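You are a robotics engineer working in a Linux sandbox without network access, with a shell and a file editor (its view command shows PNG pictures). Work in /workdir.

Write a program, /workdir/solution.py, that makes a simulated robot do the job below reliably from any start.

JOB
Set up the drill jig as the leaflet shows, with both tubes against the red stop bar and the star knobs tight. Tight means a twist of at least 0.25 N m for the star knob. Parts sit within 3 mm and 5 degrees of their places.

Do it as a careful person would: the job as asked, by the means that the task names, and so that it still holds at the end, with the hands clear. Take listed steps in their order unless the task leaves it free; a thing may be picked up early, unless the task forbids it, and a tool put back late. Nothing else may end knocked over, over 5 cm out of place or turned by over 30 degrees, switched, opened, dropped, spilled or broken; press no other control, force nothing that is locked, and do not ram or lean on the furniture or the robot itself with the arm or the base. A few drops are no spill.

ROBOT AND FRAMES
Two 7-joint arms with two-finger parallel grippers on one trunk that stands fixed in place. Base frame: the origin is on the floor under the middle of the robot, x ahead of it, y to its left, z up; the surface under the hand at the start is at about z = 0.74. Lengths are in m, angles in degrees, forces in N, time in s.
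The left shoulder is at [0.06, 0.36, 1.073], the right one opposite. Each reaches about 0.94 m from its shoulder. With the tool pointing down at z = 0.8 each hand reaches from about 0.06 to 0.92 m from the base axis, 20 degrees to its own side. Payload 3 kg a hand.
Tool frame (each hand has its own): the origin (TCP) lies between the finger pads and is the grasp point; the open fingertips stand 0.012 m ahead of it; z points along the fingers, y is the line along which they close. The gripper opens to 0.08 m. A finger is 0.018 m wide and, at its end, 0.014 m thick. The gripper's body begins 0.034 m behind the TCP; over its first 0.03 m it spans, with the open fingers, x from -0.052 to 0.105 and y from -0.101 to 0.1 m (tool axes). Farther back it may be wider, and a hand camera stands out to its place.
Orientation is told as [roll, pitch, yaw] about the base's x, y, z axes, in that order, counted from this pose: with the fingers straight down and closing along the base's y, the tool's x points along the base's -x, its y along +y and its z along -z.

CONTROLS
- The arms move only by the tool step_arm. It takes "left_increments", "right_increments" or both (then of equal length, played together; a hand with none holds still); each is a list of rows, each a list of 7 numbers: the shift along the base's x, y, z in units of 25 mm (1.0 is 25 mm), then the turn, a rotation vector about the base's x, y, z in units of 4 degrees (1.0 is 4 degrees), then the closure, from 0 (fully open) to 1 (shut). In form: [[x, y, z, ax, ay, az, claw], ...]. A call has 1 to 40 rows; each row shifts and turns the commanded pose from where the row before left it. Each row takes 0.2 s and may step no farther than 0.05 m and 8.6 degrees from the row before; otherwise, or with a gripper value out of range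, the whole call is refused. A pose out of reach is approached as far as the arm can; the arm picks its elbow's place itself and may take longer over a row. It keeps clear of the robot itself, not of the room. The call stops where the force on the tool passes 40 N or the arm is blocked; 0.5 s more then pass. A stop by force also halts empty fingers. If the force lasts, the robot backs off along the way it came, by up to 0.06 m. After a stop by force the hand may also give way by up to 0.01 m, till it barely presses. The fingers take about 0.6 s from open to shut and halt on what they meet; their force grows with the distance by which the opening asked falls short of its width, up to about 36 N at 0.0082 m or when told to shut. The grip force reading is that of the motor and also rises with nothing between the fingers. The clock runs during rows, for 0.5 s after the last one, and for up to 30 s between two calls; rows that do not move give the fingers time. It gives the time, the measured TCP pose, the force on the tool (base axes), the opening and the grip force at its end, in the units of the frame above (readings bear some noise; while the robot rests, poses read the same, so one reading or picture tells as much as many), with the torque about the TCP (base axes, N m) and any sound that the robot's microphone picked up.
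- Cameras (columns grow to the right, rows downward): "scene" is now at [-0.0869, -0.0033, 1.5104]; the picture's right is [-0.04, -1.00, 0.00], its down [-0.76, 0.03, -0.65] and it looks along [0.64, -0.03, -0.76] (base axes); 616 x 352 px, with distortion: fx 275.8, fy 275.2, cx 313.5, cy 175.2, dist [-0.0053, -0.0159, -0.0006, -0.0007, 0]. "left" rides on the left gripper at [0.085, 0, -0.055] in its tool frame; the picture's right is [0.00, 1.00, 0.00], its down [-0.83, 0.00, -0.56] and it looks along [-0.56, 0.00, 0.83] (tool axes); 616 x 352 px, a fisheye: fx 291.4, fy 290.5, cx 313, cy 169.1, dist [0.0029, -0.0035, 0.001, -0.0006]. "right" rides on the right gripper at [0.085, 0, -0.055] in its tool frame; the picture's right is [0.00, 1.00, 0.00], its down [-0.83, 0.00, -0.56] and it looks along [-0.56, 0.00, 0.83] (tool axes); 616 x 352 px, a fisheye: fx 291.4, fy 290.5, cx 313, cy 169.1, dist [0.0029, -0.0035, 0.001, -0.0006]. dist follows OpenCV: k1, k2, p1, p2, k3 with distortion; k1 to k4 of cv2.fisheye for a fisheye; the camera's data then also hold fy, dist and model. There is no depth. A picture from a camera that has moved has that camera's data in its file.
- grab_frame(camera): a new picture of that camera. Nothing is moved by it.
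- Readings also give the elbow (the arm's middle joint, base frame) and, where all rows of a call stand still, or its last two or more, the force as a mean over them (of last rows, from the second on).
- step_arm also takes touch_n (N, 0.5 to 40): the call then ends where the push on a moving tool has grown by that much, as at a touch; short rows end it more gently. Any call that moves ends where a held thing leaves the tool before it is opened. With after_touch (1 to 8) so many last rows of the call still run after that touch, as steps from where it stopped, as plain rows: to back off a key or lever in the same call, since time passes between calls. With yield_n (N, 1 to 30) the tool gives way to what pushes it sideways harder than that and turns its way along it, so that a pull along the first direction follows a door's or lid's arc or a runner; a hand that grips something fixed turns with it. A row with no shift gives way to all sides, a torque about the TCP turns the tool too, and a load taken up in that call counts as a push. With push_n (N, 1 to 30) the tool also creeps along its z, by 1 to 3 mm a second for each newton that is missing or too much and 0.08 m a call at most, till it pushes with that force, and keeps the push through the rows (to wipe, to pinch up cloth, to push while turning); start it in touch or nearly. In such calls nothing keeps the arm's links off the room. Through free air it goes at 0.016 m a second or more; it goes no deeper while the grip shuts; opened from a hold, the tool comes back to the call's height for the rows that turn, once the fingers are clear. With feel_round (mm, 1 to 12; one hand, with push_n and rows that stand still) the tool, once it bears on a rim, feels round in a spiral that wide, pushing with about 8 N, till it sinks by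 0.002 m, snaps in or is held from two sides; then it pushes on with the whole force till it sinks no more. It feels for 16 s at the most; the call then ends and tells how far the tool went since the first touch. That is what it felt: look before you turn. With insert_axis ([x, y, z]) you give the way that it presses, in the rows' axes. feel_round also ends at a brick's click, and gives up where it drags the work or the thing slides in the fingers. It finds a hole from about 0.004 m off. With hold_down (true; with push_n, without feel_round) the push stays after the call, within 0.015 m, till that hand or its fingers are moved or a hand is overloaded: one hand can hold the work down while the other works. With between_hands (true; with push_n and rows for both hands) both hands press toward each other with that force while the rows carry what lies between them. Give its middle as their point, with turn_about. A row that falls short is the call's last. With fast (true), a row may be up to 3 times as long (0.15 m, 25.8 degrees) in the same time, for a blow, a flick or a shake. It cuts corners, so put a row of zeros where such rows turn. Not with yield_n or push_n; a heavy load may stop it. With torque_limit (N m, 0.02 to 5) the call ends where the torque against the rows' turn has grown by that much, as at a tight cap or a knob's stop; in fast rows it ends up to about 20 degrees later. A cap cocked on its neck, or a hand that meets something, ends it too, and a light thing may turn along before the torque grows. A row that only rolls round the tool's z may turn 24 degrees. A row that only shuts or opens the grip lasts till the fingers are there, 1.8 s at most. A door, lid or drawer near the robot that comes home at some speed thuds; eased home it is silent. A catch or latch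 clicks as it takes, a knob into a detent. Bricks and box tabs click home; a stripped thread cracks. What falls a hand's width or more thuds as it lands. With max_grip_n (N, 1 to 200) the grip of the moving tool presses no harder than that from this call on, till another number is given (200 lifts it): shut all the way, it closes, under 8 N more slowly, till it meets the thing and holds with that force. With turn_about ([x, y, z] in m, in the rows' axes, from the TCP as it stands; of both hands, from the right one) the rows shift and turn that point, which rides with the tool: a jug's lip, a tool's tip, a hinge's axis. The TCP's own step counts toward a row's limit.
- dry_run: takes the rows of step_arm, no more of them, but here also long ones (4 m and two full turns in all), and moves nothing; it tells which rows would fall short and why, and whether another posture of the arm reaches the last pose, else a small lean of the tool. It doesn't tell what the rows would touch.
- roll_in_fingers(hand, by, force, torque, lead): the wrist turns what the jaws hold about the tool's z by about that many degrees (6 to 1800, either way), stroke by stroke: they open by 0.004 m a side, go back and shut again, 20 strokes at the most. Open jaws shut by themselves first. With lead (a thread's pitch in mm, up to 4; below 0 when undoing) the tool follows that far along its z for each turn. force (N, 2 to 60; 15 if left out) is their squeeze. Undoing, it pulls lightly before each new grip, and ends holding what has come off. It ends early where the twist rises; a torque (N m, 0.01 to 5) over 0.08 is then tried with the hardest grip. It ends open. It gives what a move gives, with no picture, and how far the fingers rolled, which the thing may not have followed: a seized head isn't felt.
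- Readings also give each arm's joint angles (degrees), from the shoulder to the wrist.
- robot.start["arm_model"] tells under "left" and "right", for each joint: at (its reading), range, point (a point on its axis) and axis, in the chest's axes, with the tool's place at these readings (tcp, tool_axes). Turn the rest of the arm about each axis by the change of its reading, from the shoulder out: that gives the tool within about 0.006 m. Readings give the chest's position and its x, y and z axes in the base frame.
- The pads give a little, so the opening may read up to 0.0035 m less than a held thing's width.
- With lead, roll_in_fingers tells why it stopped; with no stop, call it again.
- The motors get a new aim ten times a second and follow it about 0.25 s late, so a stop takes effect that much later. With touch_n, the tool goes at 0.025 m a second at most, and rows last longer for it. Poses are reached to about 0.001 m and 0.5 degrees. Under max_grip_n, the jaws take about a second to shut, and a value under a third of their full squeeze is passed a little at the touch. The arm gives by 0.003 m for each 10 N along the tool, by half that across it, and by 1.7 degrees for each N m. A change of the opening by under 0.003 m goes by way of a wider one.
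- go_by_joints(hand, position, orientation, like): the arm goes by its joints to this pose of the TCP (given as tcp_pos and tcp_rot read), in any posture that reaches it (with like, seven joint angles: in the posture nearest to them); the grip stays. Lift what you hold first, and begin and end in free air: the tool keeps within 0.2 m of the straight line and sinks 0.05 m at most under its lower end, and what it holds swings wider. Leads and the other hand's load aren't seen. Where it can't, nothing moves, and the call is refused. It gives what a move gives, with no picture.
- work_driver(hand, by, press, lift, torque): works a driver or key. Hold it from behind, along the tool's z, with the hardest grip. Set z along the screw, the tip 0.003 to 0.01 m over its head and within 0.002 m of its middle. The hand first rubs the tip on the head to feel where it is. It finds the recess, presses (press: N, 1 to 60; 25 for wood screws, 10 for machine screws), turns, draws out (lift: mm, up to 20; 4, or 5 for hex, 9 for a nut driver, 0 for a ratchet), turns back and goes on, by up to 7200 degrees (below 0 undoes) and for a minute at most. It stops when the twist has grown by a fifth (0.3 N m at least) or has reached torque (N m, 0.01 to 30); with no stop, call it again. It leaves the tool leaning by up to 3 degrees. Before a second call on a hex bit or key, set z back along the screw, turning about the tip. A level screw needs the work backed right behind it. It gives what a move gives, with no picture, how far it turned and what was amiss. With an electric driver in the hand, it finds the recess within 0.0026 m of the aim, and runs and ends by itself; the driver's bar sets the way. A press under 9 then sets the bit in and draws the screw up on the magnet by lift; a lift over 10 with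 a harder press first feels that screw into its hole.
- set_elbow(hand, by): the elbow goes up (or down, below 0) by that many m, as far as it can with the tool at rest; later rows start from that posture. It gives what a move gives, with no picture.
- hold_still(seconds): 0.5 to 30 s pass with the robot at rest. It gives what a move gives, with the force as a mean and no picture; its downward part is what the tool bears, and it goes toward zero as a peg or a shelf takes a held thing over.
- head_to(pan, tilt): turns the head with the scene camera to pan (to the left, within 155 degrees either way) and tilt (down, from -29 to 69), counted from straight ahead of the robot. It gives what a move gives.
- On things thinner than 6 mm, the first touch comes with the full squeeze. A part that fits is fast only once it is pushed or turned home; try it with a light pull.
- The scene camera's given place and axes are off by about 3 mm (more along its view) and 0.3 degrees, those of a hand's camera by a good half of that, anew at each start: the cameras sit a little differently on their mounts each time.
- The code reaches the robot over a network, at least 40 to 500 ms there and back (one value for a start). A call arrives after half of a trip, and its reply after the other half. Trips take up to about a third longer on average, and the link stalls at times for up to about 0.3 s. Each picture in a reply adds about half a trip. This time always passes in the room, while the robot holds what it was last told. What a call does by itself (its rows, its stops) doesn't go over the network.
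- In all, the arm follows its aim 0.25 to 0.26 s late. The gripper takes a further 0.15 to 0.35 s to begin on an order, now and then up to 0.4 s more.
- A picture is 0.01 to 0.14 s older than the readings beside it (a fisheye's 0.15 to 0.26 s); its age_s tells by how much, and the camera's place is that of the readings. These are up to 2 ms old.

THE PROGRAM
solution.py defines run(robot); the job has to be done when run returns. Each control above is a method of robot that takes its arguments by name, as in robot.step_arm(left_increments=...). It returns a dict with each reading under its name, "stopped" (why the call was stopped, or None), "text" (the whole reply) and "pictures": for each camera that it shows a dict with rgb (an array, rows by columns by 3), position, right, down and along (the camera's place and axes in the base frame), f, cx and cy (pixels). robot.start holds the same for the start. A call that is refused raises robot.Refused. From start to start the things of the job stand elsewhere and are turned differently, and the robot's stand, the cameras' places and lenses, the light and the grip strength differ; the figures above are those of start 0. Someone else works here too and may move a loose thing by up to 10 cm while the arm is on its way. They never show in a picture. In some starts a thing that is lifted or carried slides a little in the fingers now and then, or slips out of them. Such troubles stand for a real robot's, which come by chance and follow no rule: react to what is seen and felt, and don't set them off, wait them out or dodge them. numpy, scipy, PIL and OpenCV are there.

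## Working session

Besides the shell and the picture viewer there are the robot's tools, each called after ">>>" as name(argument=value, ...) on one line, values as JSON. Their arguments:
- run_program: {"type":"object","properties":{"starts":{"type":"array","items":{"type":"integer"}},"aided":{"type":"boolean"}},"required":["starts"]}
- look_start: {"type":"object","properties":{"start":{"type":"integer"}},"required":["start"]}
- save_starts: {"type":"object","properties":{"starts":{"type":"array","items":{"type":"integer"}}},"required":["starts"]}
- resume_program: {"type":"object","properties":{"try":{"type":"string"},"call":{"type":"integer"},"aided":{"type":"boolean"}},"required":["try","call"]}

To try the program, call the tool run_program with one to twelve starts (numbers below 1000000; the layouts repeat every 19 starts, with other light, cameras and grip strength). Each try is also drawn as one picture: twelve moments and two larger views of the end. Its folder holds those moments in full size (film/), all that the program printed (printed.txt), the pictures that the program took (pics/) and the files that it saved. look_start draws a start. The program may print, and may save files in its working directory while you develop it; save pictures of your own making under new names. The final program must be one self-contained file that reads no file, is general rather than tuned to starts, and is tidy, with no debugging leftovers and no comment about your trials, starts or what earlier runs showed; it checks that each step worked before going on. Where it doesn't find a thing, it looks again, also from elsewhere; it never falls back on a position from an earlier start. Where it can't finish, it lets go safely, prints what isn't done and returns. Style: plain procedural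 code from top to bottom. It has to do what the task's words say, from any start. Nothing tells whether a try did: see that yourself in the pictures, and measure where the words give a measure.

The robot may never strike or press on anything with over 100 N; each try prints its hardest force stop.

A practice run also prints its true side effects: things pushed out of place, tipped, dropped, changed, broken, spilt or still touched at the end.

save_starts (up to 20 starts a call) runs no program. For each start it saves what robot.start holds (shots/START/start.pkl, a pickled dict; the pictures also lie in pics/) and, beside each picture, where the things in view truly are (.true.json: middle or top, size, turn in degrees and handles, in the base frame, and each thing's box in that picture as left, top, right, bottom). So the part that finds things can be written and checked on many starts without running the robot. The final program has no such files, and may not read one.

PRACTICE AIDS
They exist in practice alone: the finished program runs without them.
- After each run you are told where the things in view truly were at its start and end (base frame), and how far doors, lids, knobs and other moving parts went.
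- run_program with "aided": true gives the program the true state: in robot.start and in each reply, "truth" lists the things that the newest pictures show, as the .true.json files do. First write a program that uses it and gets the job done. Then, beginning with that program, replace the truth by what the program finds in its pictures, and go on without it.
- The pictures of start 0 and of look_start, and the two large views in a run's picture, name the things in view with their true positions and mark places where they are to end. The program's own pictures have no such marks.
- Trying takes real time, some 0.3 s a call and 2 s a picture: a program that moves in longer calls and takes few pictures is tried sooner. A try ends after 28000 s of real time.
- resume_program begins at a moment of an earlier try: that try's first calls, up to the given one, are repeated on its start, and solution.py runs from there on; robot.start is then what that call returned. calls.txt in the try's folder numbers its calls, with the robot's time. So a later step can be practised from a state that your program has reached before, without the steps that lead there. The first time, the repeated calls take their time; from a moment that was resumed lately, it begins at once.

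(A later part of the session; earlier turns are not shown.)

```bash
cd /workdir; cat src/40_setup.py src/50_plan.py
```

```text
# ---------------------------------------------------------------------------- the plate and the cameras

def find_plate():
    """Finds the plate and the leaflet behind it with the head's camera, turning the head if need be."""
    for pan, tilt in ((None, None), (0, 48), (0, 60), (25, 48), (-25, 48), (0, 36)):
        if pan is not None:
            order("head_to", pan=pan, tilt=tilt)
        pictures = [take_picture("scene")]
        world["things"] = []
        plate = find_fixture(pictures, "plate", ((0.2, -0.5), (1.0, 0.5)))
        if plate is not None:
            world["plate"] = plate
            if find_fixture(pictures, "leaflet", bench_area()) is not None:
                return True
    return False


def fit_mount(hand, pictures, plate, rise):
    """Fits the plate's pose and the camera's seat on the hand together; the plate may rise by so many mm."""
    total = np.zeros(12)
    for reach in (8, 6, 4, 3, 2, 2, 1.5):
        rows, misses, trusts = [], [], []
        for picture in pictures:
            points, gains, offset, trust = edge_equations(picture, PLATE, plate, reach, ())
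            rows.append(np.c_[motion_gains(points, gains, plate[:3, 3], np.eye(3)),
                              -motion_gains(points, gains, picture["pose"][:3, 3], picture["pose"][:3, :3])])
            misses.append(offset)
            trusts.append(trust)
        step = solve(np.vstack(rows), np.concatenate(misses), np.concatenate(trusts), reach,
                     (20, 20, rise, 0.1, 0.1, 5, 2, 2, 2, 0.1, 0.1, 0.1), total)
        total += step
        plate = moved(plate, plate[:3, 3], np.eye(3), step[:6])
        world["mount"][hand] = world["mount"][hand] @ shift(*step[6:9] * MM) @ spin(np.radians(step[9:]))
        for picture in pictures:
            picture["pose"] = picture["given"] @ world["mount"][hand]
    return plate


def feel_plate(hand, plate):
    """The height of the plate's face as the shut fingertips feel it, or None."""
    spots = [plate @ shift(x, y, FINGERTIP + 0.012) @ turn("z", yaw) @ DOWN for x, y, yaw in
             ((-0.045, 0, 0), (0, 0.125, 90), (0, 0.125, -90), (0, -0.125, 90), (0, -0.125, -90))]
    angles, strain = postures(hand, spots)
    strain += [np.inf if clearance(spot, 0, world["maps"]) < 8 else 0 for spot in spots]
    set_opening(hand, 0)
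    height, best = None, strain.argmin()
    if np.isfinite(strain[best]) and go_to(hand, spots[best], angles[best]):
        if play(hand, [row(hand, (0, 0, -2 * MM))] * 11, touch_n=4):
            height = tool_pose(hand)[2, 3] - FINGERTIP
        glide(hand, shift(z=0.09) @ spots[best])
    set_opening(hand, 0.08)
    return height


def calibrate(hand):
    """Looks at the plate from all sides and feels it, to learn where it is and how the camera sits."""
    plate, pictures = world["plate"], []
    for yaw, pitch in ((0, 25), (-90, -5), (-170, 5), (70, 15)):
        pictures += look_at(hand, plate[:3, 3], 0.245, turn("z", yaw * SIDE[hand]) @ turn("y", pitch) @ DOWN)
    if len(pictures) < 3:
        return None
    views, offsets = (pictures, np.ones(len(pictures))), grid(20, 2)
    plate = shift(*offsets[agreement(views, PLATE, plate, "grey", offsets).argmax()]) @ plate
    plate = fit_mount(hand, pictures, plate, 10)
    height = feel_plate(hand, plate)
    if height is not None and abs(height - plate[2, 3]) < 0.008:
        plate = fit_mount(hand, pictures, placed_at(plate, (*plate[:2, 3], height)), 0)
    return plate if agreement(views, PLATE, plate, "grey")[0] > 0.4 else None


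def calibrate_hands():
    """Calibrates both hands; the left one's view of the plate sets the frame that both then work in."""
    for hand in HANDS:
        plate = calibrate(hand)
        if plate is None:
            plate = calibrate(hand)
        if plate is None:
            return False
        if hand == "left":
            world["plate"] = world["things"][0]["pose"] = plate
            world["table"] = plate[2, 3] - PLATE_THICKNESS * MM
        else:
            world["bias"][hand] = shift(*(world["plate"][:3, 3] - plate[:3, 3]))
        world["maps"] = height_maps(world["things"])
    return True


# ---------------------------------------------------------------------------- surveying the bench

def survey(aside=0.0):
    """Pictures from above of the whole bench; aside shifts the viewpoints for a second opinion."""
    pictures = []
    for hand in sorted(HANDS, key=lambda hand: tool_pose(hand)[2, 3]):
        set_opening(hand, 0.08)
        for x, y in ((-0.14, 0.1), (0.02, 0.13), (0.17, 0.12), (0.17, 0.38), (0.02, 0.41), (-0.14, 0.38)):
            place = np.r_[world["plate"][:2, 3] + (x + aside, (y + aside) * SIDE[hand]), world["table"]]
            pictures += look_at(hand, place, 0.3, turn("y", 25) @ DOWN)
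    return pictures


def parts(state, kind=None):
    return [thing for thing in world["things"] if thing["state"] == state and kind in (None, thing["kind"])]


def missing_parts():
    return {kind: count - len(parts("loose", kind) + parts("fitted", kind)) for kind, count in COUNTS.items()
            if count > len(parts("loose", kind) + parts("fitted", kind))}


def take_stock():
    """Finds the racks and every loose part afresh, looking again from elsewhere while one is missing."""
    pictures = []
    for aside in (0, -0.06, 0.05):
        pictures += survey(aside)
        if not pictures:
            continue
        for kind in ("small rack", "tube rack"):
            if not parts("fixed", kind):
                find_fixture(pictures, kind, bench_area())
        leaflet = parts("fixed", "leaflet")[0]
        views, _ = best_views(pictures, leaflet["pose"][:3, 3], 5)
        leaflet["pose"] = align(views, LEAFLET, leaflet["pose"], (10, 10, 0, 0, 0, 2), (10, 6, 4, 3, 2))
        world["things"] = parts("fixed") + parts("fitted")
        for kind, count in missing_parts().items():
            world["things"] += find_parts(pictures, kind, count, bench_area(), world["things"])
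        world["maps"] = height_maps(world["things"])
        if not missing_parts():
            break


def find_again(thing, place):
    """Looks for a part that isn't where it was thought to be: round the place, and then all over."""
    world["things"] = without(thing)
    world["maps"] = height_maps(world["things"])
    hand = "left" if place[1] > 0 else "right"
    place = np.r_[min(place[0], world["plate"][0, 3] + 0.17), place[1], world["table"]]
    set_opening(hand, 0.08)
    pictures = [picture for yaw in (35, -35) for picture in
                look_at(hand, place, 0.28, turn("z", yaw) @ turn("y", 25) @ DOWN)]
    if pictures:
        area = place[:2] - 0.2, place[:2] + 0.2
        world["things"] += find_parts(pictures, thing["kind"], 1, area, world["things"])
    if thing["kind"] in missing_parts():
        take_stock()


# ---------------------------------------------------------------------------- choosing a grasp

# The fingers close along a part's x. For each part: its width, and where along its y and z the
# middle of the pads may go, best first.
GRIPS = {"saddle": (24, (0,), (13, 16)), "stop bar": (16, (0, -10, 10), (37.5, 34)), "tube": (25, (0, -20, 20), (0, 3)),
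         "strap": (26, (0,), (10.5, 13.5)), "black bush": (18.4, (0, -4, 4), (21.3, 18, 24.5)),
         "brass bush": (18.4, (0, -4, 4), (21.3, 18, 24.5)), "star knob": (34, (0,), (31,))}
RELEASE_GAP = 0.0035


def grasps(kind, every):
    """Tool poses in the part's frame, each with its cost: the plain one from above, or every one."""
    _, ys, zs = GRIPS[kind]
    if not every:
        ys, zs = ys[:1], zs[:1]
    return [(shift(0, y * MM, z * MM) @ turn("x", tilt) @ shift(z=PAD_CENTRE) @ turn("z", 90) @ DOWN,
             0.5 * bool(y) + abs(y) / 20 + 0.4 * bool(zs.index(z)) + 0.7 * bool(tilt))
            for y, z, tilt in itertools.product(ys, zs, range(0, 360 if every else 1, 15))]


def alike(kind, pose, any_turn=False):
    """The poses that the part cannot be told from; of round parts, some that suit a grasp."""
    if kind == "tube":
        level = pose @ turn("y", math.degrees(math.atan2(pose[2, 0], pose[2, 2])))
        level = level if level[2, 2] > 0.5 else pose
        return [level @ turn("z", yaw) @ turn("y", roll) for yaw in (0, 180) for roll in (0, -15, 15, -30, 30)]
    if "bush" in kind and abs(pose[2, 2]) < 0.7:
        level = pose @ turn("z", math.degrees(math.atan2(-pose[2, 0], pose[2, 1])))
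        return [level @ turn("z", yaw + roll) for yaw in (0, 180) for roll in (0, -15, 15)]
    step = 15 if "bush" in kind or any_turn else LIES[kind][0][1]
    return [pose @ turn("z", yaw) for yaw in range(0, 360, step)]


def approach_width(kind, tool, maps, maps_without):
    """The opening with which to come down on a part that stands in the first maps, and the clearance."""
    width = GRIPS[kind][0] * MM
    shut = clearance(tool, width, maps_without)
    if shut < 2:
        return width, shut
    clear, gap = max((min(shut, 8, clearance(tool, width + 2 * gap, maps)), gap) for gap in (0.0045, 0.007, 0.01))
    return width + 2 * gap, clear


def holds(kind, poses, choices, maps_without, maps=None):
    """For each hand and grasp, the cheapest way to hold a part at one of the poses.

    With maps that hold the part too, it is to be picked up there; otherwise it is to be let go there.
    """
    options = []
    for pose, (number, (grasp, cost)) in itertools.product(poses, enumerate(choices)):
        tool = pose @ grasp
        if tool[2, 2] > -0.25 or abs(tool[2, 1]) > 0.6:
            continue
        if maps is None:
            width = GRIPS[kind][0] * MM + 2 * RELEASE_GAP
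            clear = clearance(tool, width, maps_without)
        else:
            width, clear = approach_width(kind, tool, maps, maps_without)
        if clear >= 2:
            cost += 4 * ramp(clear, 8, 0) ** 2 + angle(tool[:3, 2], (0, 0, -1)) / 40
            options.append({"number": number, "tool": tool, "part": pose, "grasp": grasp, "width": width, "cost": cost})
    best = {}
    for hand in HANDS if options else ():
        tools = np.array([option["tool"] for option in options])
        rough = np.round(np.c_[tools[:, :3, 3] / 0.02, tools[:, :3, :2].reshape(-1, 6) / 0.05])
        _, first, which = np.unique(rough, axis=0, return_index=True, return_inverse=True)
        angles, strain = postures(hand, tools[first])
        for option, i in zip(options, which.ravel()):
            tool = option["tool"]
            failures = sum(who == hand and length(pose[:3, 3] - tool[:3, 3]) < 0.02 and
                           length(turn_between(pose, tool)) < 25 for who, pose in world["failures"])
            cost = option["cost"] + strain[i] + 2 * failures + 6 * ramp(-SIDE[hand] * tool[1, 3], 0.1, 0.4)
            if cost < best.get((hand, option["number"]), {"cost": 30})["cost"]:
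                best[hand, option["number"]] = dict(option, hand=hand, angles=angles[i], cost=cost)
    return best


def pair_up(picks, puts, extra=0.0):
    """The cheapest way to pick and put with one hand and one grasp, as (cost, pick, put)."""
    pairs = [(picks[key]["cost"] + puts[key]["cost"] + extra, picks[key], puts[key]) for key in picks if key in puts]
    return min(pairs, key=lambda pair: pair[0], default=(np.inf, None, None))


def free_spots(kind, maps):
    """A place on the bare bench for each hand, in easy reach and far from other things."""
    room = cv2.distanceTransform((maps[0] < world["table"] + MM).astype(np.uint8), cv2.DIST_L2, 5) * CELL
    places = places_of(np.dstack(np.indices(room.shape)))
    room = np.minimum(room, np.minimum(places - bench_area()[0], bench_area()[1] - places).min(-1))
    spots = []
    for hand in HANDS:
        far = np.linalg.norm(places - (0.52, 0.2 * SIDE[hand]), axis=-1)
        merit = np.minimum(room, SHAPES[kind]["radius"] + 0.06) - 0.2 * far
        cell = np.unravel_index(merit.argmax(), merit.shape)
        if room[cell] > SHAPES[kind]["radius"] + 0.01:
            spots.append(shift(*places[cell], world["table"]))
    return spots


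def resting_holds(kind, choices, maps):
    """For each way that the part can lie: the holds with which it can be set down so at a free spot."""
    spots = free_spots(kind, maps)
    return [holds(kind, [pose for spot in spots for yaw in range(0, repeat, 30)
                         for pose in alike(kind, spot @ turn("z", yaw) @ rest) if abs(pose[2, 0]) < 0.1], choices, maps)
            for rest, repeat in LIES[kind]]


def without(thing):
    return [other for other in world["things"] if other is not thing]


def plan(kind, goal):
    """Chooses a loose part and how to move it: (thing, pick, put, whether that is its goal), or None.

    A part that can't go to its goal in one grasp is first set down elsewhere, or the other way up.
    """
    world["maps"] = height_maps(world["things"])
    best = (np.inf, None)
    for every in (False, True):
        choices = grasps(kind, every)
        for thing in parts("loose", kind):
            maps = height_maps(without(thing))
            picks = holds(kind, alike(kind, thing["pose"]), choices, maps, world["maps"])
            puts = holds(kind, alike(kind, goal, kind == "star knob"), choices, maps)
            if kind == "star knob":
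                puts = {key: put for key, put in puts.items() if put["tool"][2, 2] < -0.99}
            cost, pick, put = pair_up(picks, puts)
            best = min(best, (cost, (thing, pick, put, True)), key=lambda item: item[0])
            if every and best[0] > 12:
                stops = resting_holds(kind, choices, maps)
                onward = [pair_up(stop, puts)[0] for stop in stops]
                onward = [min([direct] + [pair_up(stop, other, 4 + rest)[0] for other, rest in zip(stops, onward)])
                          for stop, direct in zip(stops, onward)]
                for stop, rest in zip(stops, onward):
                    cost, pick, put = pair_up(picks, stop, 4 + rest)
                    best = min(best, (cost, (thing, pick, put, False)), key=lambda item: item[0])
            if best[0] < 1.5:
                break
        if best[0] < 5:
            break
    world["debug"] = best[0]
    return best[1]
```

```bash
cd /workdir; cat src/60_handle.py src/70_job.py dev/trace.py dev/build.sh
```

```text
# ---------------------------------------------------------------------------- picking up and carrying

LOOK_FROM = {"tube": 0.24, "strap": 0.17, "stop bar": 0.17}
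PART_POINTS = {kind: skin(SHAPES[kind]["solids"], 5) for kind in COUNTS}


def middle_of(kind, pose):
    return apply(pose, SHAPES[kind]["middle"])


def best_fit(pictures, kind, poses, offsets, spread, axes=np.eye(3), cover=()):
    """The pose that fits the pictures best, beginning from each of the poses at each offset; and its score."""
    form, views = SHAPES[kind], (pictures, np.ones(len(pictures)))
    material = MATERIALS[kind] if MATERIALS[kind] in ("red", "blue", "brass") else "not wood"
    scores = np.array([agreement(views, form, pose, material, offsets, cover) for pose in poses])
    i, j = np.unravel_index(scores.argmax(), scores.shape)
    pose = align(pictures, form, shift(*offsets[j]) @ poses[i], spread, (4, 3, 2, 2), axes, cover)
    return pose, agreement(views, form, pose, material, cover=cover)[0]


def refit(pictures, thing):
    """The pose of a part fitted afresh to close pictures, at the height where it was; and its score."""
    kind, pose = thing["kind"], thing["pose"]
    centre = middle_of(kind, pose)
    yaws = (0,) if "bush" in kind and abs(pose[2, 2]) > 0.7 else (0, -5, 5, -10, 10)
    poses = [shift(*centre) @ turn("z", yaw) @ shift(*-centre) @ pose for yaw in yaws]
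    return best_fit(pictures, kind, poses, grid(4, 1), (3, 3, 0, 0, 0, max(yaws) / 2),
                    cover=cover_near(without(thing), centre))


def seen_in_hand(picture, kind, held, reach):
    """The pose in the tool frame at which the hand's camera sees the held part, up to so many mm off; and its score."""
    tool = tool_pose(picture["camera"])
    pose, score = best_fit([picture], kind, [tool @ held], np.zeros((1, 3)), (3, 0.5, 3, 0.5, 5, 0.5), tool[:3, :3])
    return inverse(tool) @ pose, score


def holding(hand, kind):
    return -4 * MM < opening(hand) - GRIPS[kind][0] * MM < 2.5 * MM


def lower(hand, pose, force):
    """Goes straight to a pose until the force is felt; tells whether it got there without."""
    return glide(hand, pose, stride=4 * MM, touch_n=force)


def let_go(hand, width):
    set_opening(hand, width)
    glide(hand, shift(z=0.06) @ tool_pose(hand))


def pick_up(thing, pick):
    """Looks at the part from close by and grips it. Returns its pose in the tool frame, or None."""
    hand, kind = pick["hand"], thing["kind"]
    set_opening(hand, 0.08)
    pictures = look_at(hand, middle_of(kind, thing["pose"]), LOOK_FROM.get(kind, 0.15), pick["tool"])
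    if not pictures:
        return None
    pose, score = refit(pictures, thing)
    if score < LEAST_SCORE[kind]:
        return None
    tool = pose @ inverse(thing["pose"]) @ pick["tool"]
    thing["pose"] = pose
    above = shift(z=0.05) @ tool
    world["claw"][hand] = 1 - pick["width"] / 0.08
    if not glide(hand, placed_at(tool, (*tool[:2, 3], max(above[2, 3], tool_pose(hand)[2, 3]))), above, rest=3):
        return None
    settle(hand, above)
    if not lower(hand, tool, 5):
        let_go(hand, pick["width"])
        return None
    settle(hand, tool)
    miss = apply(inverse(tool_pose(hand)), tool[:3, 3])
    set_opening(hand, 0)
    if not holding(hand, kind):
        let_go(hand, pick["width"])
        return None
    return shift(miss[0], 0, miss[2]) @ inverse(pick["grasp"])


def carry(hand, kind, held, pose, like):
    """Takes the held part to the tool pose, a little above the things on the way."""
    here = tool_pose(hand)
    load = np.vstack([hand_points(opening(hand)), apply(held, PART_POINTS[kind])])
    straight = np.linspace(0, 1, 25)
    for extra, bow in itertools.product((0, -1, 1), (0, 0.1, 0.2)):
        twist = Rotation.from_matrix(pose[:3, :3] @ here[:3, :3].T)
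        yaw = 2 * math.degrees(math.atan2(*twist.as_quat(canonical=True)[2:]))
        lean = turn_between(here, turn("z", -yaw) @ pose)
        way = [placed_at(turn("z", s * (yaw + 360 * extra)) @ spin(np.radians(s * lean)) @ here,
                         here[:3, 3] + s * (pose[:3, 3] - here[:3, 3]) - (4 * bow * s * (1 - s), 0, 0)) for s in straight]
        needed = []
        for step in way:
            points = apply(step, load)
            needed.append(step[2, 3] + max(0.012 - room_under(points, world["maps"][-1]).min(),
                                           world["table"] + 0.05 - points[:, 2].min()))
        needed = np.maximum.reduce([needed, needed[:1] + needed[:-1], needed[1:] + needed[-1:]])
        heights = np.minimum(np.maximum.accumulate(needed), np.maximum.accumulate(needed[::-1])[::-1])
        way = [placed_at(step, (*step[:2, 3], z)) for step, z in zip(way, heights)] + [pose]
        if abs(yaw + 360 * extra) < 330 and heights.max() < world["table"] + 0.2 and in_reach(hand, *way):
            return glide(hand, *way, rest=3)
    return go_to(hand, pose, like)


# ---------------------------------------------------------------------------- putting in place

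ENTRY = {"saddle": 0.011, "stop bar": 0.011, "tube": 0.009, "strap": 0.0273, "black bush": 0.0115,
         "brass bush": 0.0115, "star knob": 0.0113}


def wrist_force(hand):
    return np.array(world["reading"][hand + "_wrist_force"])


def press_home(hand, tool, depth):
    """Lowers the held part into its seat, where the tool has that pose; tells whether it got there."""
    above = shift(z=depth + 3 * MM) @ tool
    for feel in ({}, {"feel_round": 4}):
        glide(hand, above, stride=0.01, rest=2)
        settle(hand, above)
        lower(hand, shift(z=-3 * MM) @ tool, 6)
        if tool_pose(hand)[2, 3] - tool[2, 3] > 1.5 * MM:
            play(hand, [row(hand)] * 8, push_n=15, insert_axis=[0, 0, -1], **feel)
        if tool_pose(hand)[2, 3] - tool[2, 3] < 2 * MM:
            return True
    return False


def slide_to_bar(hand, tool):
    """Lays the held tube in its saddles short of the stop bar, and slides it up to the bar."""
    toward = world["plate"][:3, 1]
    short = shift(*(-4 * MM * toward)) @ tool
    above = shift(z=0.012) @ short
    glide(hand, above, stride=0.01, rest=2)
    settle(hand, above)
    lower(hand, shift(z=-3 * MM) @ short, 3)
    if tool_pose(hand)[2, 3] - tool[2, 3] > 6 * MM:
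        return False
    return bool(play(hand, [row(hand, toward * MM)] * 12, touch_n=5))


def screw_on(hand, tool):
    """Sets the held knob on its stud and turns it until it is tight."""
    above = shift(z=ENTRY["star knob"] + 4 * MM) @ tool
    glide(hand, above, stride=0.01, rest=2)
    settle(hand, above)
    lower(hand, shift(z=3 * MM) @ tool, 4)
    for _ in range(4):
        reply = order("roll_in_fingers", hand=hand, by=1800, lead=1.25, torque=0.45, force=20)
        if reply["stopped"]:
            break
    return True


def set_down(hand, tool):
    """Lowers the held part until it stands on the bench."""
    glide(hand, shift(z=0.012) @ tool, stride=0.01, rest=2)
    lower(hand, shift(z=-0.008) @ tool, 4)
    return True


def put_aside(hand, thing, held):
    """Sets the held part down at a free spot, from where it can be picked up afresh."""
    kind, part = thing["kind"], tool_pose(hand) @ held
    spot = free_spots(kind, world["maps"])[HANDS.index(hand)]
    thing["pose"] = spot @ resting(SHAPES[kind], placed_at(part, (0, 0, 0)))
    tool = thing["pose"] @ inverse(held)
    if carry(hand, kind, held, shift(z=0.03) @ tool, joints(hand)):
        set_down(hand, tool)
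    let_go(hand, GRIPS[kind][0] * MM + 0.02)


def move_part(thing, pick, put, to_goal):
    """Moves a loose part as planned; tells whether it was then seen to be in place."""
    hand, kind = pick["hand"], thing["kind"]
    held = pick_up(thing, pick)
    if held is None:
        return False
    at_first, _ = seen_in_hand(take_picture(hand), kind, held, 2)
    world["maps"] = height_maps(without(thing))
    goal = put["part"]
    if not carry(hand, kind, held, shift(z=ENTRY[kind] + 0.02) @ goal @ inverse(held), put["angles"]):
        take_picture(hand)
        if holding(hand, kind):
            put_aside(hand, thing, held)
        else:
            thing["pose"] = tool_pose(hand) @ held
        return False
    picture = take_picture(hand)
    now, score = seen_in_hand(picture, kind, at_first, 6)
    tool = goal @ inverse(held)
    if not to_goal:
        done = set_down(hand, tool)
    elif kind == "tube":
        done = slide_to_bar(hand, tool)
    elif kind == "star knob":
        done = screw_on(hand, tool)
    else:
        done = press_home(hand, tool, ENTRY[kind])
    if not done and holding(hand, kind):
        put_aside(hand, thing, held)
        return False
    let_go(hand, put["width"])
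    thing.update(pose=goal, state="fitted" if to_goal else "loose")
    world["maps"] = height_maps(world["things"])
    set_opening(hand, 0.08)
    pose, score = refit([take_picture(hand)], thing)
    return done


# ---------------------------------------------------------------------------- the job

# The leaflet's steps: the part, and its place on the plate (x, y, z in mm, and its turn).
STEPS = ([("saddle", x, y, 0, 90) for x in (34, -34) for y in (80, -80)] + [("stop bar", 0, 108.5, 0, 90)]
         + [("tube", x, 0, 34.2, 0) for x in (34, -34)] + [("strap", 0, y, 42.7, 90) for y in (42, -42)]
         + [(kind, x, y, 47.2, 0) for kind, y in (("black bush", 42), ("brass bush", -42)) for x in (34, -34)]
         + [("star knob", 0, y, 58.7, 0) for y in (42, -42)])


def get_ready(robot):
    cameras = HANDS + ("scene",)
    world.update(robot=robot, reading=robot.start, arms=robot.start["arm_model"],
                 chest=np.array(robot.start["chest position"]), claw={hand: 0.0 for hand in HANDS},
                 bias={camera: np.eye(4) for camera in cameras}, mount={camera: np.eye(4) for camera in cameras},
                 wood={}, table=0.74, plate=shift(1, 0, 0.756), things=[], failures=[])
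    world["maps"] = height_maps([])
    for hand in HANDS:
        park(hand)
    if not find_plate():
        return False
    world["maps"] = height_maps(world["things"])
    if not calibrate_hands():
        return False
    take_stock()
    return True


def do_step(kind, x, y, z, yaw):
    goal = world["plate"] @ shift(x * MM, y * MM, z * MM) @ turn("z", yaw)
    for _ in range(5):
        move = plan(kind, goal)
        if move is None:
            return False
        if not move_part(*move):
            find_again(move[0], move[0]["pose"][:3, 3])
        elif move[3]:
            return True
    return False


def run(robot):
    if not get_ready(robot):
        print("Nothing is done: the plate was not found.")
        return
    for step in STEPS:
        if not do_step(*step):
            print("Not done:", step)
            break
    for hand in HANDS:
        park(hand)


# ======================================================================== development trace
import pickle, time
_T = {"calls": 0, "pics": 0, "depth": 0}
def _f(v):
    if isinstance(v, np.ndarray) and v.shape == (4, 4):
        return "P" + str(np.round(v[:3, 3] * 1000, 1).tolist()) + str(np.round(Rotation.from_matrix(v[:3, :3]).as_euler("xyz", degrees=True), 1).tolist())
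    if isinstance(v, np.ndarray): return str(np.round(v, 4).tolist()) if v.size < 10 else "arr"
    if isinstance(v, (float, np.floating)): return "%.4g" % v
        if "rgb" in v: return "pic"
        if "kind" in v: return v["kind"] + ":" + v["state"] + _f(v["pose"])
        if "hand" in v: return "{%s c%.1f w%.0f %s}" % (v["hand"], v["cost"], v["width"] * 1000, _f(v["tool"] @ DOWN))
        return "dict"
    if isinstance(v, (list, tuple)): return "(" + ", ".join(_f(x) for x in v[:6]) + ")"
    return str(v)
def _say(*a):
    print("  " * _T["depth"] + "[%d %.0fs]" % (_T["calls"], world.get("reading", {}).get("t", 0)), *a)
def _rel(hand):
    t = inverse(world["plate"]) @ tool_pose(hand) @ DOWN; r = world["reading"]
    return _f(t) + " F" + str(r[hand + "_wrist_force"]) + " T" + str(r[hand + "_ft_torque"]) + " op%.1f g%.0f" % (r[hand + "_opening"] * 1000, r[hand + "_finger_force"])
_order = order
def order(control, **a):
    _T["calls"] += 1
    try:
        r = _order(control, **a)
    except world["robot"].Refused as e:
        _say("REFUSED", control, str(e)[:200]); raise
    hand = a.get("hand") or ("left" if "left_increments" in a else "right")
    extra = {k: v for k, v in a.items() if not k.endswith("increments")}
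    if control == "grab_frame":
        _T["pics"] += 1
    elif control == "dry_run":
        if "every row is in reach" not in r["text"]: _say("dry_run:", r["text"][:200].replace("\n", " "))
    elif r.get("stopped") or (control == "step_arm" and extra) or control == "roll_in_fingers":
        more = {k: v for k, v in r.items() if not k.startswith(("left", "right", "chest", "head", "pictures", "text", "truth", "stopped")) and k != "t"}
        _say(control, extra if control != "go_by_joints" else "", _rel(hand), "STOP " + r["stopped"].replace("the force on the tool changed by as much as was asked", "touch").split("; the commanded")[0][:150] if r.get("stopped") else "", more or "")
    elif any("sound" in k or "heard" in k for k in r):
        _say("SOUND", {k: v for k, v in r.items() if "sound" in k or "heard" in k})
    return r
def _trace(name, show_args=True, quiet=False):
    inner = globals()[name]
    def outer(*a, **k):
        t = time.process_time()
        if not quiet: _say(name, _f(a) if show_args else "")
        _T["depth"] += 1
        try: r = inner(*a, **k)
        finally: _T["depth"] -= 1
        _say(name, _f(a) if quiet and show_args else "", "->", _f(r), "cpu%.1f" % (time.process_time() - t))
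        return r
    globals()[name] = outer
for _n in "find_plate put_aside find_again calibrate feel_plate take_stock pick_up carry press_home slide_to_bar screw_on do_step".split():
    if _n in globals(): _trace(_n, _n in ("do_step", "calibrate"))
for _n in "plan fit_mount".split(): _trace(_n, False, True)
_refit = refit
def refit(pictures, thing):
    pose, score = _refit(pictures, thing)
    _say("refit", thing["kind"], thing["state"], "moved", np.round((pose[:3, 3] - thing["pose"][:3, 3]) * 1000, 1), np.round(turn_between(thing["pose"], pose), 1), "score %.2f" % score, _f(pose))
    return pose, score
_seen = seen_in_hand
def seen_in_hand(picture, kind, held, reach):
    pose, score = _seen(picture, kind, held, reach)
    _say("in hand", kind, "moved", np.round((middle_of(kind, pose) - middle_of(kind, held)) * 1000, 1), np.round(turn_between(held, pose), 1), "score %.2f" % score, _rel(picture["camera"]))
    tr = _truth(kind, tool_pose(picture["camera"])[:3, 3]); tool = tool_pose(picture["camera"])
    if tr: _say("   TRUE in hand", np.round((apply(inverse(tool), np.array(tr["centre"])) - middle_of(kind, held)) * 1000, 1), "tilt", tr["tilt"], "yaw", tr["yaw"])
    _T.setdefault("hands", []).append(dict(pic={k: picture[k] for k in ("rgb", "f", "fy", "cx", "cy", "dist", "model", "camera", "given", "pose", "free")}, kind=kind, held=held, tool=tool, reach=reach, truth=tr, wood=dict(world["wood"]), opening=opening(picture["camera"])))
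    pickle.dump(_T["hands"][-1], open("hand_%02d.pkl" % len(_T["hands"]), "wb"))
    return pose, score
def _truth(kind, near):
    things = [t for t in world["reading"].get("truth") or [] if kind.split()[-1] in t["name"].split()[-1]]
    return min(things, key=lambda t: length(np.array(t["centre"]) - near)) if things else None
_stock = take_stock
def take_stock(*a):
    _stock(*a)
    for th in world["things"]: _say("   ", _f(th))
    _say("missing", missing_parts())
_step = do_step
def do_step(*a):
    n = STEPS.index(a)
    pickle.dump({k: v for k, v in world.items() if k not in ("robot", "reading", "maps")}, open("world_%02d_call%d.pkl" % (n, _T["calls"]), "wb"))
    return _step(*a)
#!/bin/bash
# usage: build.sh [extra files...]
cd /workdir; cat src/*.py "$@" > solution.py; python3 -c "import ast;ast.parse(open('solution.py').read())" && cp solution.py dev/sol.py
```

```bash
cd /workdir; cat dev/t17.py; echo ------; cat dev/t18.py; echo ------; cat dev/data.py; echo -----; cat dev/vis.py; echo ----; cat dev/t14.py; cat dev/run14.sh; ls /tmp/things*.pkl; ls runs; ls shots | head -30
```

```text
from data import *
import time,sys
def seat(x,y,z,yaw): return world["plate"]@shift(x*MM,y*MM,z*MM)@turn("z",yaw)
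STEPS=[("saddle",34,80,0,90),("saddle",34,-80,0,90),("saddle",-34,80,0,90),("saddle",-34,-80,0,90),("stop bar",0,108.5,0,90),
("tube",34,0,34.2,0),("tube",-34,0,34.2,0),("strap",0,42,42.7,90),("strap",0,-42,42.7,90),("black bush",34,42,47.2,0),("black bush",-34,42,47.2,0),
("brass bush",34,-42,47.2,0),("brass bush",-34,-42,47.2,0),("star knob",0,42,58.7,0),("star knob",0,-42,58.7,0)]
for i in map(int,sys.argv[1:]):
    f=sorted(glob.glob(f'/workdir/runs/01[012]_start{i}/survey.pkl'))[-1]
    world.clear(); world.update(pickle.load(open(f,'rb'))['world'])
    world['things']=pickle.load(open(f'/tmp/things{i}.pkl','rb')); world['failures']=[]
    line=f'{i}:'
    for kind,*s in STEPS:
        for _ in range(4):
            t=time.time(); r=plan(kind,seat(*s))
            if r is None: line+=f' {kind}:NONE'; break
            thing,pick,put,final=r
            line+=f" {kind[:3]}{pick['hand'][0].upper()}{world['debug']:.1f}"+(f"/t{angle(pick['tool'][:3,2],(0,0,-1)):.0f},{angle(put['tool'][:3,2],(0,0,-1)):.0f}" if min(-pick['tool'][2,2],-put['tool'][2,2])<0.99 else '')+('' if final else '>')+(f'[{time.time()-t:.0f}s]' if time.time()-t>1.5 else '')
            thing['pose']=put['part']
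            if final: thing['state']='fitted'; break
    print(line,flush=True)
------
from data import *
import time,sys
exec(open('t17.py').read().split("for i in map")[0])
ims=[]
for i in map(int,sys.argv[2:]):
    f=sorted(glob.glob(f'/workdir/runs/01[012]_start{i}/survey.pkl'))[-1]
    world.clear(); world.update(pickle.load(open(f,'rb'))['world'])
    world['things']=pickle.load(open(f'/tmp/things{i}.pkl','rb')); world['failures']=[]
    m0=height_maps(world['things'])[0]
    marks=[]
    for kind,*s in STEPS:
        for _ in range(4):
            r=plan(kind,seat(*s))
            if r is None:
                for th in parts('loose',kind):
                    maps=height_maps(without(th)); ch=grasps(kind,True)
                    picks=holds(kind,alike(kind,th['pose']),ch,maps,world['maps']); puts=holds(kind,alike(kind,seat(*s)),ch,maps)
                    print(i,kind,s,np.round(th['pose'][:3,3],3),'z-axis',np.round(th['pose'][:3,2],1),'picks',len(picks),sorted({k[0] for k in picks}),'puts',len(puts),sorted({k[0] for k in puts}))
                    marks.append(th['pose'][:3,3])
                break
            thing,pick,put,final=r
            thing['pose']=put['part']
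            if final: thing['state']='fitted'; break
    im=cv2.applyColorMap(np.clip((m0-world['table'])*3000,0,255).astype(np.uint8),cv2.COLORMAP_TURBO)
    for p in marks:
        r,c=cells_of(p); cv2.circle(im,(int(c),int(r)),22,(255,255,255),1)
    im=np.ascontiguousarray(im[80:380,90:710][::-1,::-1]); cv2.putText(im,str(i),(5,20),0,0.7,(255,255,255)); ims.append(im)
cv2.imwrite(f'/workdir/my/{sys.argv[1]}.png',vis.tile(ims,2))
------
import sys,glob,pickle,numpy as np,cv2
sys.path.insert(0,'/workdir/dev')
import sol
from sol import *
import vis
def survey_data(i):
    f=sorted(glob.glob(f'/workdir/runs/01[012]_start{i}/survey.pkl'))[-1]
    d=pickle.load(open(f,'rb'))
    world.clear(); world.update(d['world'])
    return [analyse(p) for p in d['pics']]
def raw(p):
    return dict(p,position=p['pose'][:3,3],right=p['pose'][:3,0],down=p['pose'][:3,1],along=p['pose'][:3,2])
def draw(p,things,scale=2,crop=None,col=(0,255,0)):
    im=cv2.resize(np.ascontiguousarray(p['rgb'][:,:,::-1]),None,fx=scale,fy=scale,interpolation=cv2.INTER_CUBIC)
    for form,pose in things:
        _,px,_,_=seen_edges(p,form,pose)
        for u,v in px: 
            if 0<=u<616 and 0<=v<352: im[int((v+.5)*scale)%im.shape[0],int((u+.5)*scale)%im.shape[1]]=col
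    if crop is not None:
        c,r=crop; u,v=(project(p,np.array(c))+.5)*scale; r*=scale
        im=cv2.copyMakeBorder(im,r,r,r,r,0); u=int(np.clip(u,0,616*scale)); v=int(np.clip(v,0,352*scale)); im=im[v:v+2*r,u:u+2*r]
    return im
NAMES={'tube saddle':'saddle','stop bar':'stop bar','undrilled tube':'tube','clamp strap':'strap','drill bush':'black bush','star knob':'star knob'}
def true_things(i):
    out=[]
    for t in vis.truths(i):
        if t['name'] not in NAMES: continue
        k=NAMES[t['name']]; yaw=t['yaw']
        if k=='tube': yaw+=90
        pose=shift(*t['centre'])@turn('z',yaw)@shift(*-SHAPES[k]['middle'])
        out.append((k,pose,t))
    return out
def survey_pics(pics):
    return [p for h in HANDS for p in [q for q in pics if q['camera']==h][-4:]]
-----
import numpy as np, cv2, pickle, json
def project(pic,P):
    P=np.asarray(P,float); d=P-np.asarray(pic['position'])
    x=d@np.asarray(pic['right']); y=d@np.asarray(pic['down']); z=d@np.asarray(pic['along'])
    k=pic['dist']
    if pic['model']=='fisheye':
        r=np.hypot(x,y)+1e-12; th=np.arctan2(r,z); t2=th*th
        s=th*(1+t2*(k[0]+t2*(k[1]+t2*(k[2]+t2*k[3]))))/r
        u,v=x*s,y*s
    else:
        z=np.maximum(z,1e-3); a,b=x/z,y/z; r2=np.minimum(a*a+b*b,3); g=1+r2*(k[0]+r2*(k[1]+r2*k[4]))
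        u=a*g+2*k[2]*a*b+k[3]*(r2+2*a*a); v=b*g+k[2]*(r2+2*b*b)+2*k[3]*a*b
    return np.stack([pic['cx']+pic['f']*u,pic['cy']+pic['fy']*v],-1)
def rays(pic,uv):
    uv=np.asarray(uv,float); u=(uv[...,0]-pic['cx'])/pic['f']; v=(uv[...,1]-pic['cy'])/pic['fy']; k=pic['dist']
    if pic['model']=='fisheye':
        rd=np.hypot(u,v)+1e-12; th=rd.copy()
        for _ in range(5):
            t2=th*th; th=rd/(1+t2*(k[0]+t2*(k[1]+t2*(k[2]+t2*k[3]))))
        x,y,z=u/rd*np.sin(th),v/rd*np.sin(th),np.cos(th)
    else:
        a,b=u.copy(),v.copy()
        for _ in range(6):
            r2=a*a+b*b; g=1+r2*(k[0]+r2*(k[1]+r2*k[4]))
            a,b=(u-2*k[2]*a*b-k[3]*(r2+2*a*a))/g,(v-k[2]*(r2+2*b*b)-2*k[3]*a*b)/g
        n=np.sqrt(a*a+b*b+1); x,y,z=a/n,b/n,1/n
    return x[...,None]*pic['right']+y[...,None]*pic['down']+z[...,None]*pic['along']
def on_plane(pic,uv,z):
    d=rays(pic,uv); c=np.asarray(pic['position']); return c+d*((z-c[2])/d[...,2])[...,None]
def ortho(pic,c,half,res,z,grid=None):
    hx,hy=half if np.ndim(half) else (half,half)
    xs=c[0]+hx-np.arange(int(2*hx/res))*res; ys=c[1]+hy-np.arange(int(2*hy/res))*res
    P=np.stack([*np.meshgrid(xs,ys,indexing='ij'),np.full((len(xs),len(ys)),z)],-1)
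    uv=project(pic,P).astype(np.float32)
    im=cv2.remap(np.ascontiguousarray(pic['rgb'][:,:,::-1]),uv[...,0],uv[...,1],cv2.INTER_CUBIC)
    if grid:
        for x in np.arange(np.ceil(xs[-1]/grid)*grid,xs[0],grid):
            i=int(round((xs[0]-x)/res)); cv2.line(im,(0,i),(12,i),(0,255,255),1); cv2.putText(im,'%.0f'%(x*1000),(14,i+4),0,0.35,(0,255,255),1)
            for y in np.arange(np.ceil(ys[-1]/grid)*grid,ys[0],grid):
                j=int(round((ys[0]-y)/res)); cv2.circle(im,(j,i),1,(0,255,0),-1)
        for y in np.arange(np.ceil(ys[-1]/grid)*grid,ys[0],grid):
            j=int(round((ys[0]-y)/res)); cv2.line(im,(j,0),(j,10),(0,255,255),1); cv2.putText(im,'%.0f'%(y*1000),(j-10,22),0,0.35,(0,255,255),1)
    return im
def load(p): return pickle.load(open(p,'rb'))
def truths(i):
    T={}
    for c in ['scene','left','right']:
        for t in json.load(open(f'/workdir/shots/{i}/pics/000_{c}.true.json'))['things']:
            T[(t['name'],tuple(t['centre']))]=t
    return list(T.values())
def tile(ims,n):
    h=max(i.shape[0] for i in ims); w=max(i.shape[1] for i in ims)
    ims=[cv2.copyMakeBorder(i,0,h-i.shape[0],0,w-i.shape[1],0) for i in ims]
    while len(ims)%n: ims.append(ims[0]*0)
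    return np.vstack([np.hstack(ims[i:i+n]) for i in range(0,len(ims),n)])
----
from data import *
import time,sys
def check(i,pics,out):
    t=time.time(); P=world['plate']
    world['things']=[{'kind':'plate','pose':P,'state':'fixed'}]
    fx=[find_fixture(pics[:1],'leaflet',bench_area()),find_fixture(pics[1:],'small rack',bench_area()),find_fixture(pics[1:],'tube rack',bench_area())]
    if fx[0] is not None:
        lf=world['things'][1]; lf['pose']=align(best_views(pics[1:],lf['pose'][:3,3],5)[0],LEAFLET,lf['pose'],(10,10,0,0,0,2),(10,6,4,3,2))
    line=f'{i}: fx {len(world["things"])}'
    T=true_things(i)
    for kind,n in COUNTS.items():
        got=find_parts(pics[1:],kind,n,bench_area(),world['things']); world['things']+=got
        line+=f" | {kind[:6]} {world['debug'][0][:n+1]}"
        if len(got)<n: line+=' MISSING'
        for g in got:
            c=apply(g['pose'],SHAPES[kind]['middle'])
            cand=[(length(c-t['centre']),p,t) for k,p,t in T if k==kind.replace('brass','black')]
            d,p,t_=min(cand,key=lambda a:a[0])
            tilt=angle(g['pose'][:3,2],np.array([0,0,1.]))
            if kind=='tube': tilt=abs(90-angle(g['pose'][:3,1],np.array([0,0,1.])))
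            dy=(heading(g['pose'][:3,1])-heading(p[:3,1])+90)%180-90 if kind in('saddle','strap','stop bar','tube') else 0
            if d<0.02: ERR.append((kind,*((c-t_['centre']-(P[:3,3]-np.r_[np.round((P[:2,3]-[0.02,0])*20)/20,0.75]-[0.02,0,0.006]))*1000),dy))
            if d>0.006 or abs(dy)>4 or (abs(tilt-t_['tilt'])>5 and kind!='tube'): 
                line+=f" BAD({np.round((c-t_['centre'])*1000).tolist()} dy{dy:.0f} tilt{tilt:.0f}/{t_['tilt']})"
                V=best_views(pics[1:],c,1)[0]; im=draw(V[0],[(SHAPES[kind],g['pose'])],4,(c,40)); cv2.putText(im,f'{i} {kind}',(3,15),0,0.5,(0,255,255)); out.append(im)
    print(line,round(time.time()-t,1),flush=True)
    pickle.dump(world['things'],open(f'/tmp/things{i}.pkl','wb'))
out=[]; ERR=[]
for i in map(int,sys.argv[2:]): check(i,survey_data(i),out)
if out: cv2.imwrite(f'/workdir/my/{sys.argv[1]}.png',vis.tile(out,6))

for k in COUNTS:
    e=np.array([r[1:] for r in ERR if r[0]==k]); print(k,'mean',np.round(e.mean(0),1),'sd',np.round(e.std(0),1))
export OMP_NUM_THREADS=1; rm -f ../my/a.png ../my/b.png; (python3 t14.py a 0 1 2 3 4 5 6 7 8 9 > /tmp/a.txt 2>&1 &  python3 t14.py b 10 11 12 13 14 15 16 17 18 >/tmp/b.txt 2>&1; wait); cat /tmp/a.txt /tmp/b.txt | sed 's/0\.\([0-9]\)/.\1/g; s/, / /g'
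/tmp/things0.pkl
/tmp/things1.pkl
/tmp/things10.pkl
/tmp/things11.pkl
/tmp/things12.pkl
/tmp/things13.pkl
/tmp/things14.pkl
/tmp/things15.pkl
/tmp/things16.pkl
/tmp/things17.pkl
/tmp/things18.pkl
/tmp/things2.pkl
/tmp/things3.pkl
/tmp/things4.pkl
/tmp/things5.pkl
/tmp/things6.pkl
/tmp/things7.pkl
/tmp/things8.pkl
/tmp/things9.pkl
002_start3
003_start3
004_start3
005_start3
006_start3
007_start3
008_start3
009_start3
010_start0
010_start1
010_start2
010_start3
011_start10
011_start2
011_start4
011_start5
011_start6
011_start7
011_start8
011_start9
012_start11
012_start12
012_start13
012_start14
012_start15
012_start16
012_start17
012_start18
013_start7
014_start7
015_start7
015_start9
016_start20
016_start22
016_start24
016_start25
016_start29
016_start30
016_start33
016_start37
0
1
10
11
12
13
14
15
16
17
18
2
3
4
5
6
7
8
9
```

```bash
cd /workdir; ls runs/016 runs/016/* | head -60; cat shots/0/pics/*scene*.true.json | head -c 2500
```

```text
{"time_s": 0.0, "things": [{"name": "tube saddle", "centre": [0.458, 0.071, 0.755], "size": [0.024, 0.055, 0.03], "yaw": -23.0, "tilt": 0, "foot_top_z": [0.74, 0.77], "box": [276, 191, 292, 204]}, {"name": "tube saddle", "centre": [0.72, 0.203, 0.755], "size": [0.024, 0.055, 0.03], "yaw": -38.0, "tilt": 0, "foot_top_z": [0.74, 0.77], "box": [246, 138, 258, 151]}, {"name": "tube saddle", "centre": [0.515, 0.266, 0.755], "size": [0.024, 0.055, 0.03], "yaw": -85.0, "tilt": 0, "foot_top_z": [0.74, 0.77], "box": [222, 180, 232, 194]}, {"name": "tube saddle", "centre": [0.63, 0.269, 0.755], "size": [0.024, 0.055, 0.03], "yaw": -63.0, "tilt": 0, "foot_top_z": [0.74, 0.77], "box": [227, 155, 236, 169]}, {"name": "stop bar", "centre": [0.462, 0.179, 0.762], "size": [0.016, 0.125, 0.045], "yaw": -91.0, "tilt": 0, "foot_top_z": [0.74, 0.785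], "box": [245, 180, 256, 216]}, {"name": "undrilled tube", "centre": [0.64, -0.3, 0.77], "size": [0.2, 0.025, 0.025], "yaw": -90.0, "tilt": 0, "foot_top_z": [0.757, 0.782], "box": [356, 148, 410, 157]}, {"name": "undrilled tube", "centre": [0.749, -0.341, 0.752], "size": [0.2, 0.025, 0.025], "yaw": 80.0, "tilt": 0, "foot_top_z": [0.74, 0.765], "box": [362, 131, 413, 142]}, {"name": "clamp strap", "centre": [0.43, 0.283, 0.748], "size": [0.026, 0.098, 0.016], "yaw": 174.0, "tilt": 0, "foot_top_z": [0.74, 0.756], "box": [202, 202, 234, 213]}, {"name": "drill bush", "centre": [0.436, -0.353, 0.751], "size": [0.019, 0.019, 0.023], "yaw": -126.0, "tilt": 0, "foot_top_z": [0.74, 0.763], "box": [407, 195, 413, 202]}, {"name": "drill bush", "centre": [0.726, -0.07, 0.749], "size": [0.019, 0.019, 0.023], "yaw": -92.0, "tilt": 90, "foot_top_z": [0.736, 0.761], "box": [318, 139, 323, 145]}, {"name": "clamp strap", "centre": [0.735, 0.409, 0.748], "size": [0.026, 0.098, 0.016], "yaw": -31.0, "tilt": 0, "foot_top_z": [0.74, 0.756], "box": [188, 137, 212, 152]}, {"name": "drill bush", "centre": [0.748, -0.095, 0.751], "size": [0.019, 0.019, 0.023], "yaw": 76.0, "tilt": 0, "foot_top_z": [0.74, 0.763], "box": [324, 135, 329, 141]}, {"name": "drill bush", "centre": [0.42, -0.128, 0.751], "size": [0.019, 0.019, 0.023], "yaw": -4.0, "tilt": 0, "foot_top_z": [0.74, 0.763], "box": [341, 201, 347, 208]}, {"name": "star knob", "centre": [0.438, -0.248, 0.758], "size": [0.037, 0.037, 0.037], "yaw": 121.0, "tilt": 0, "foot_top_z": [0.74, 0.777], "box": [374, 192, 386, 203]}, {"name": "star knob", "centre": [0.552, -0.441, 0.758], "size": [0.037, 0.037, 0.ls: cannot access 'runs/016': No such file or directory
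ls: cannot access 'runs/016/*': No such file or directory
```

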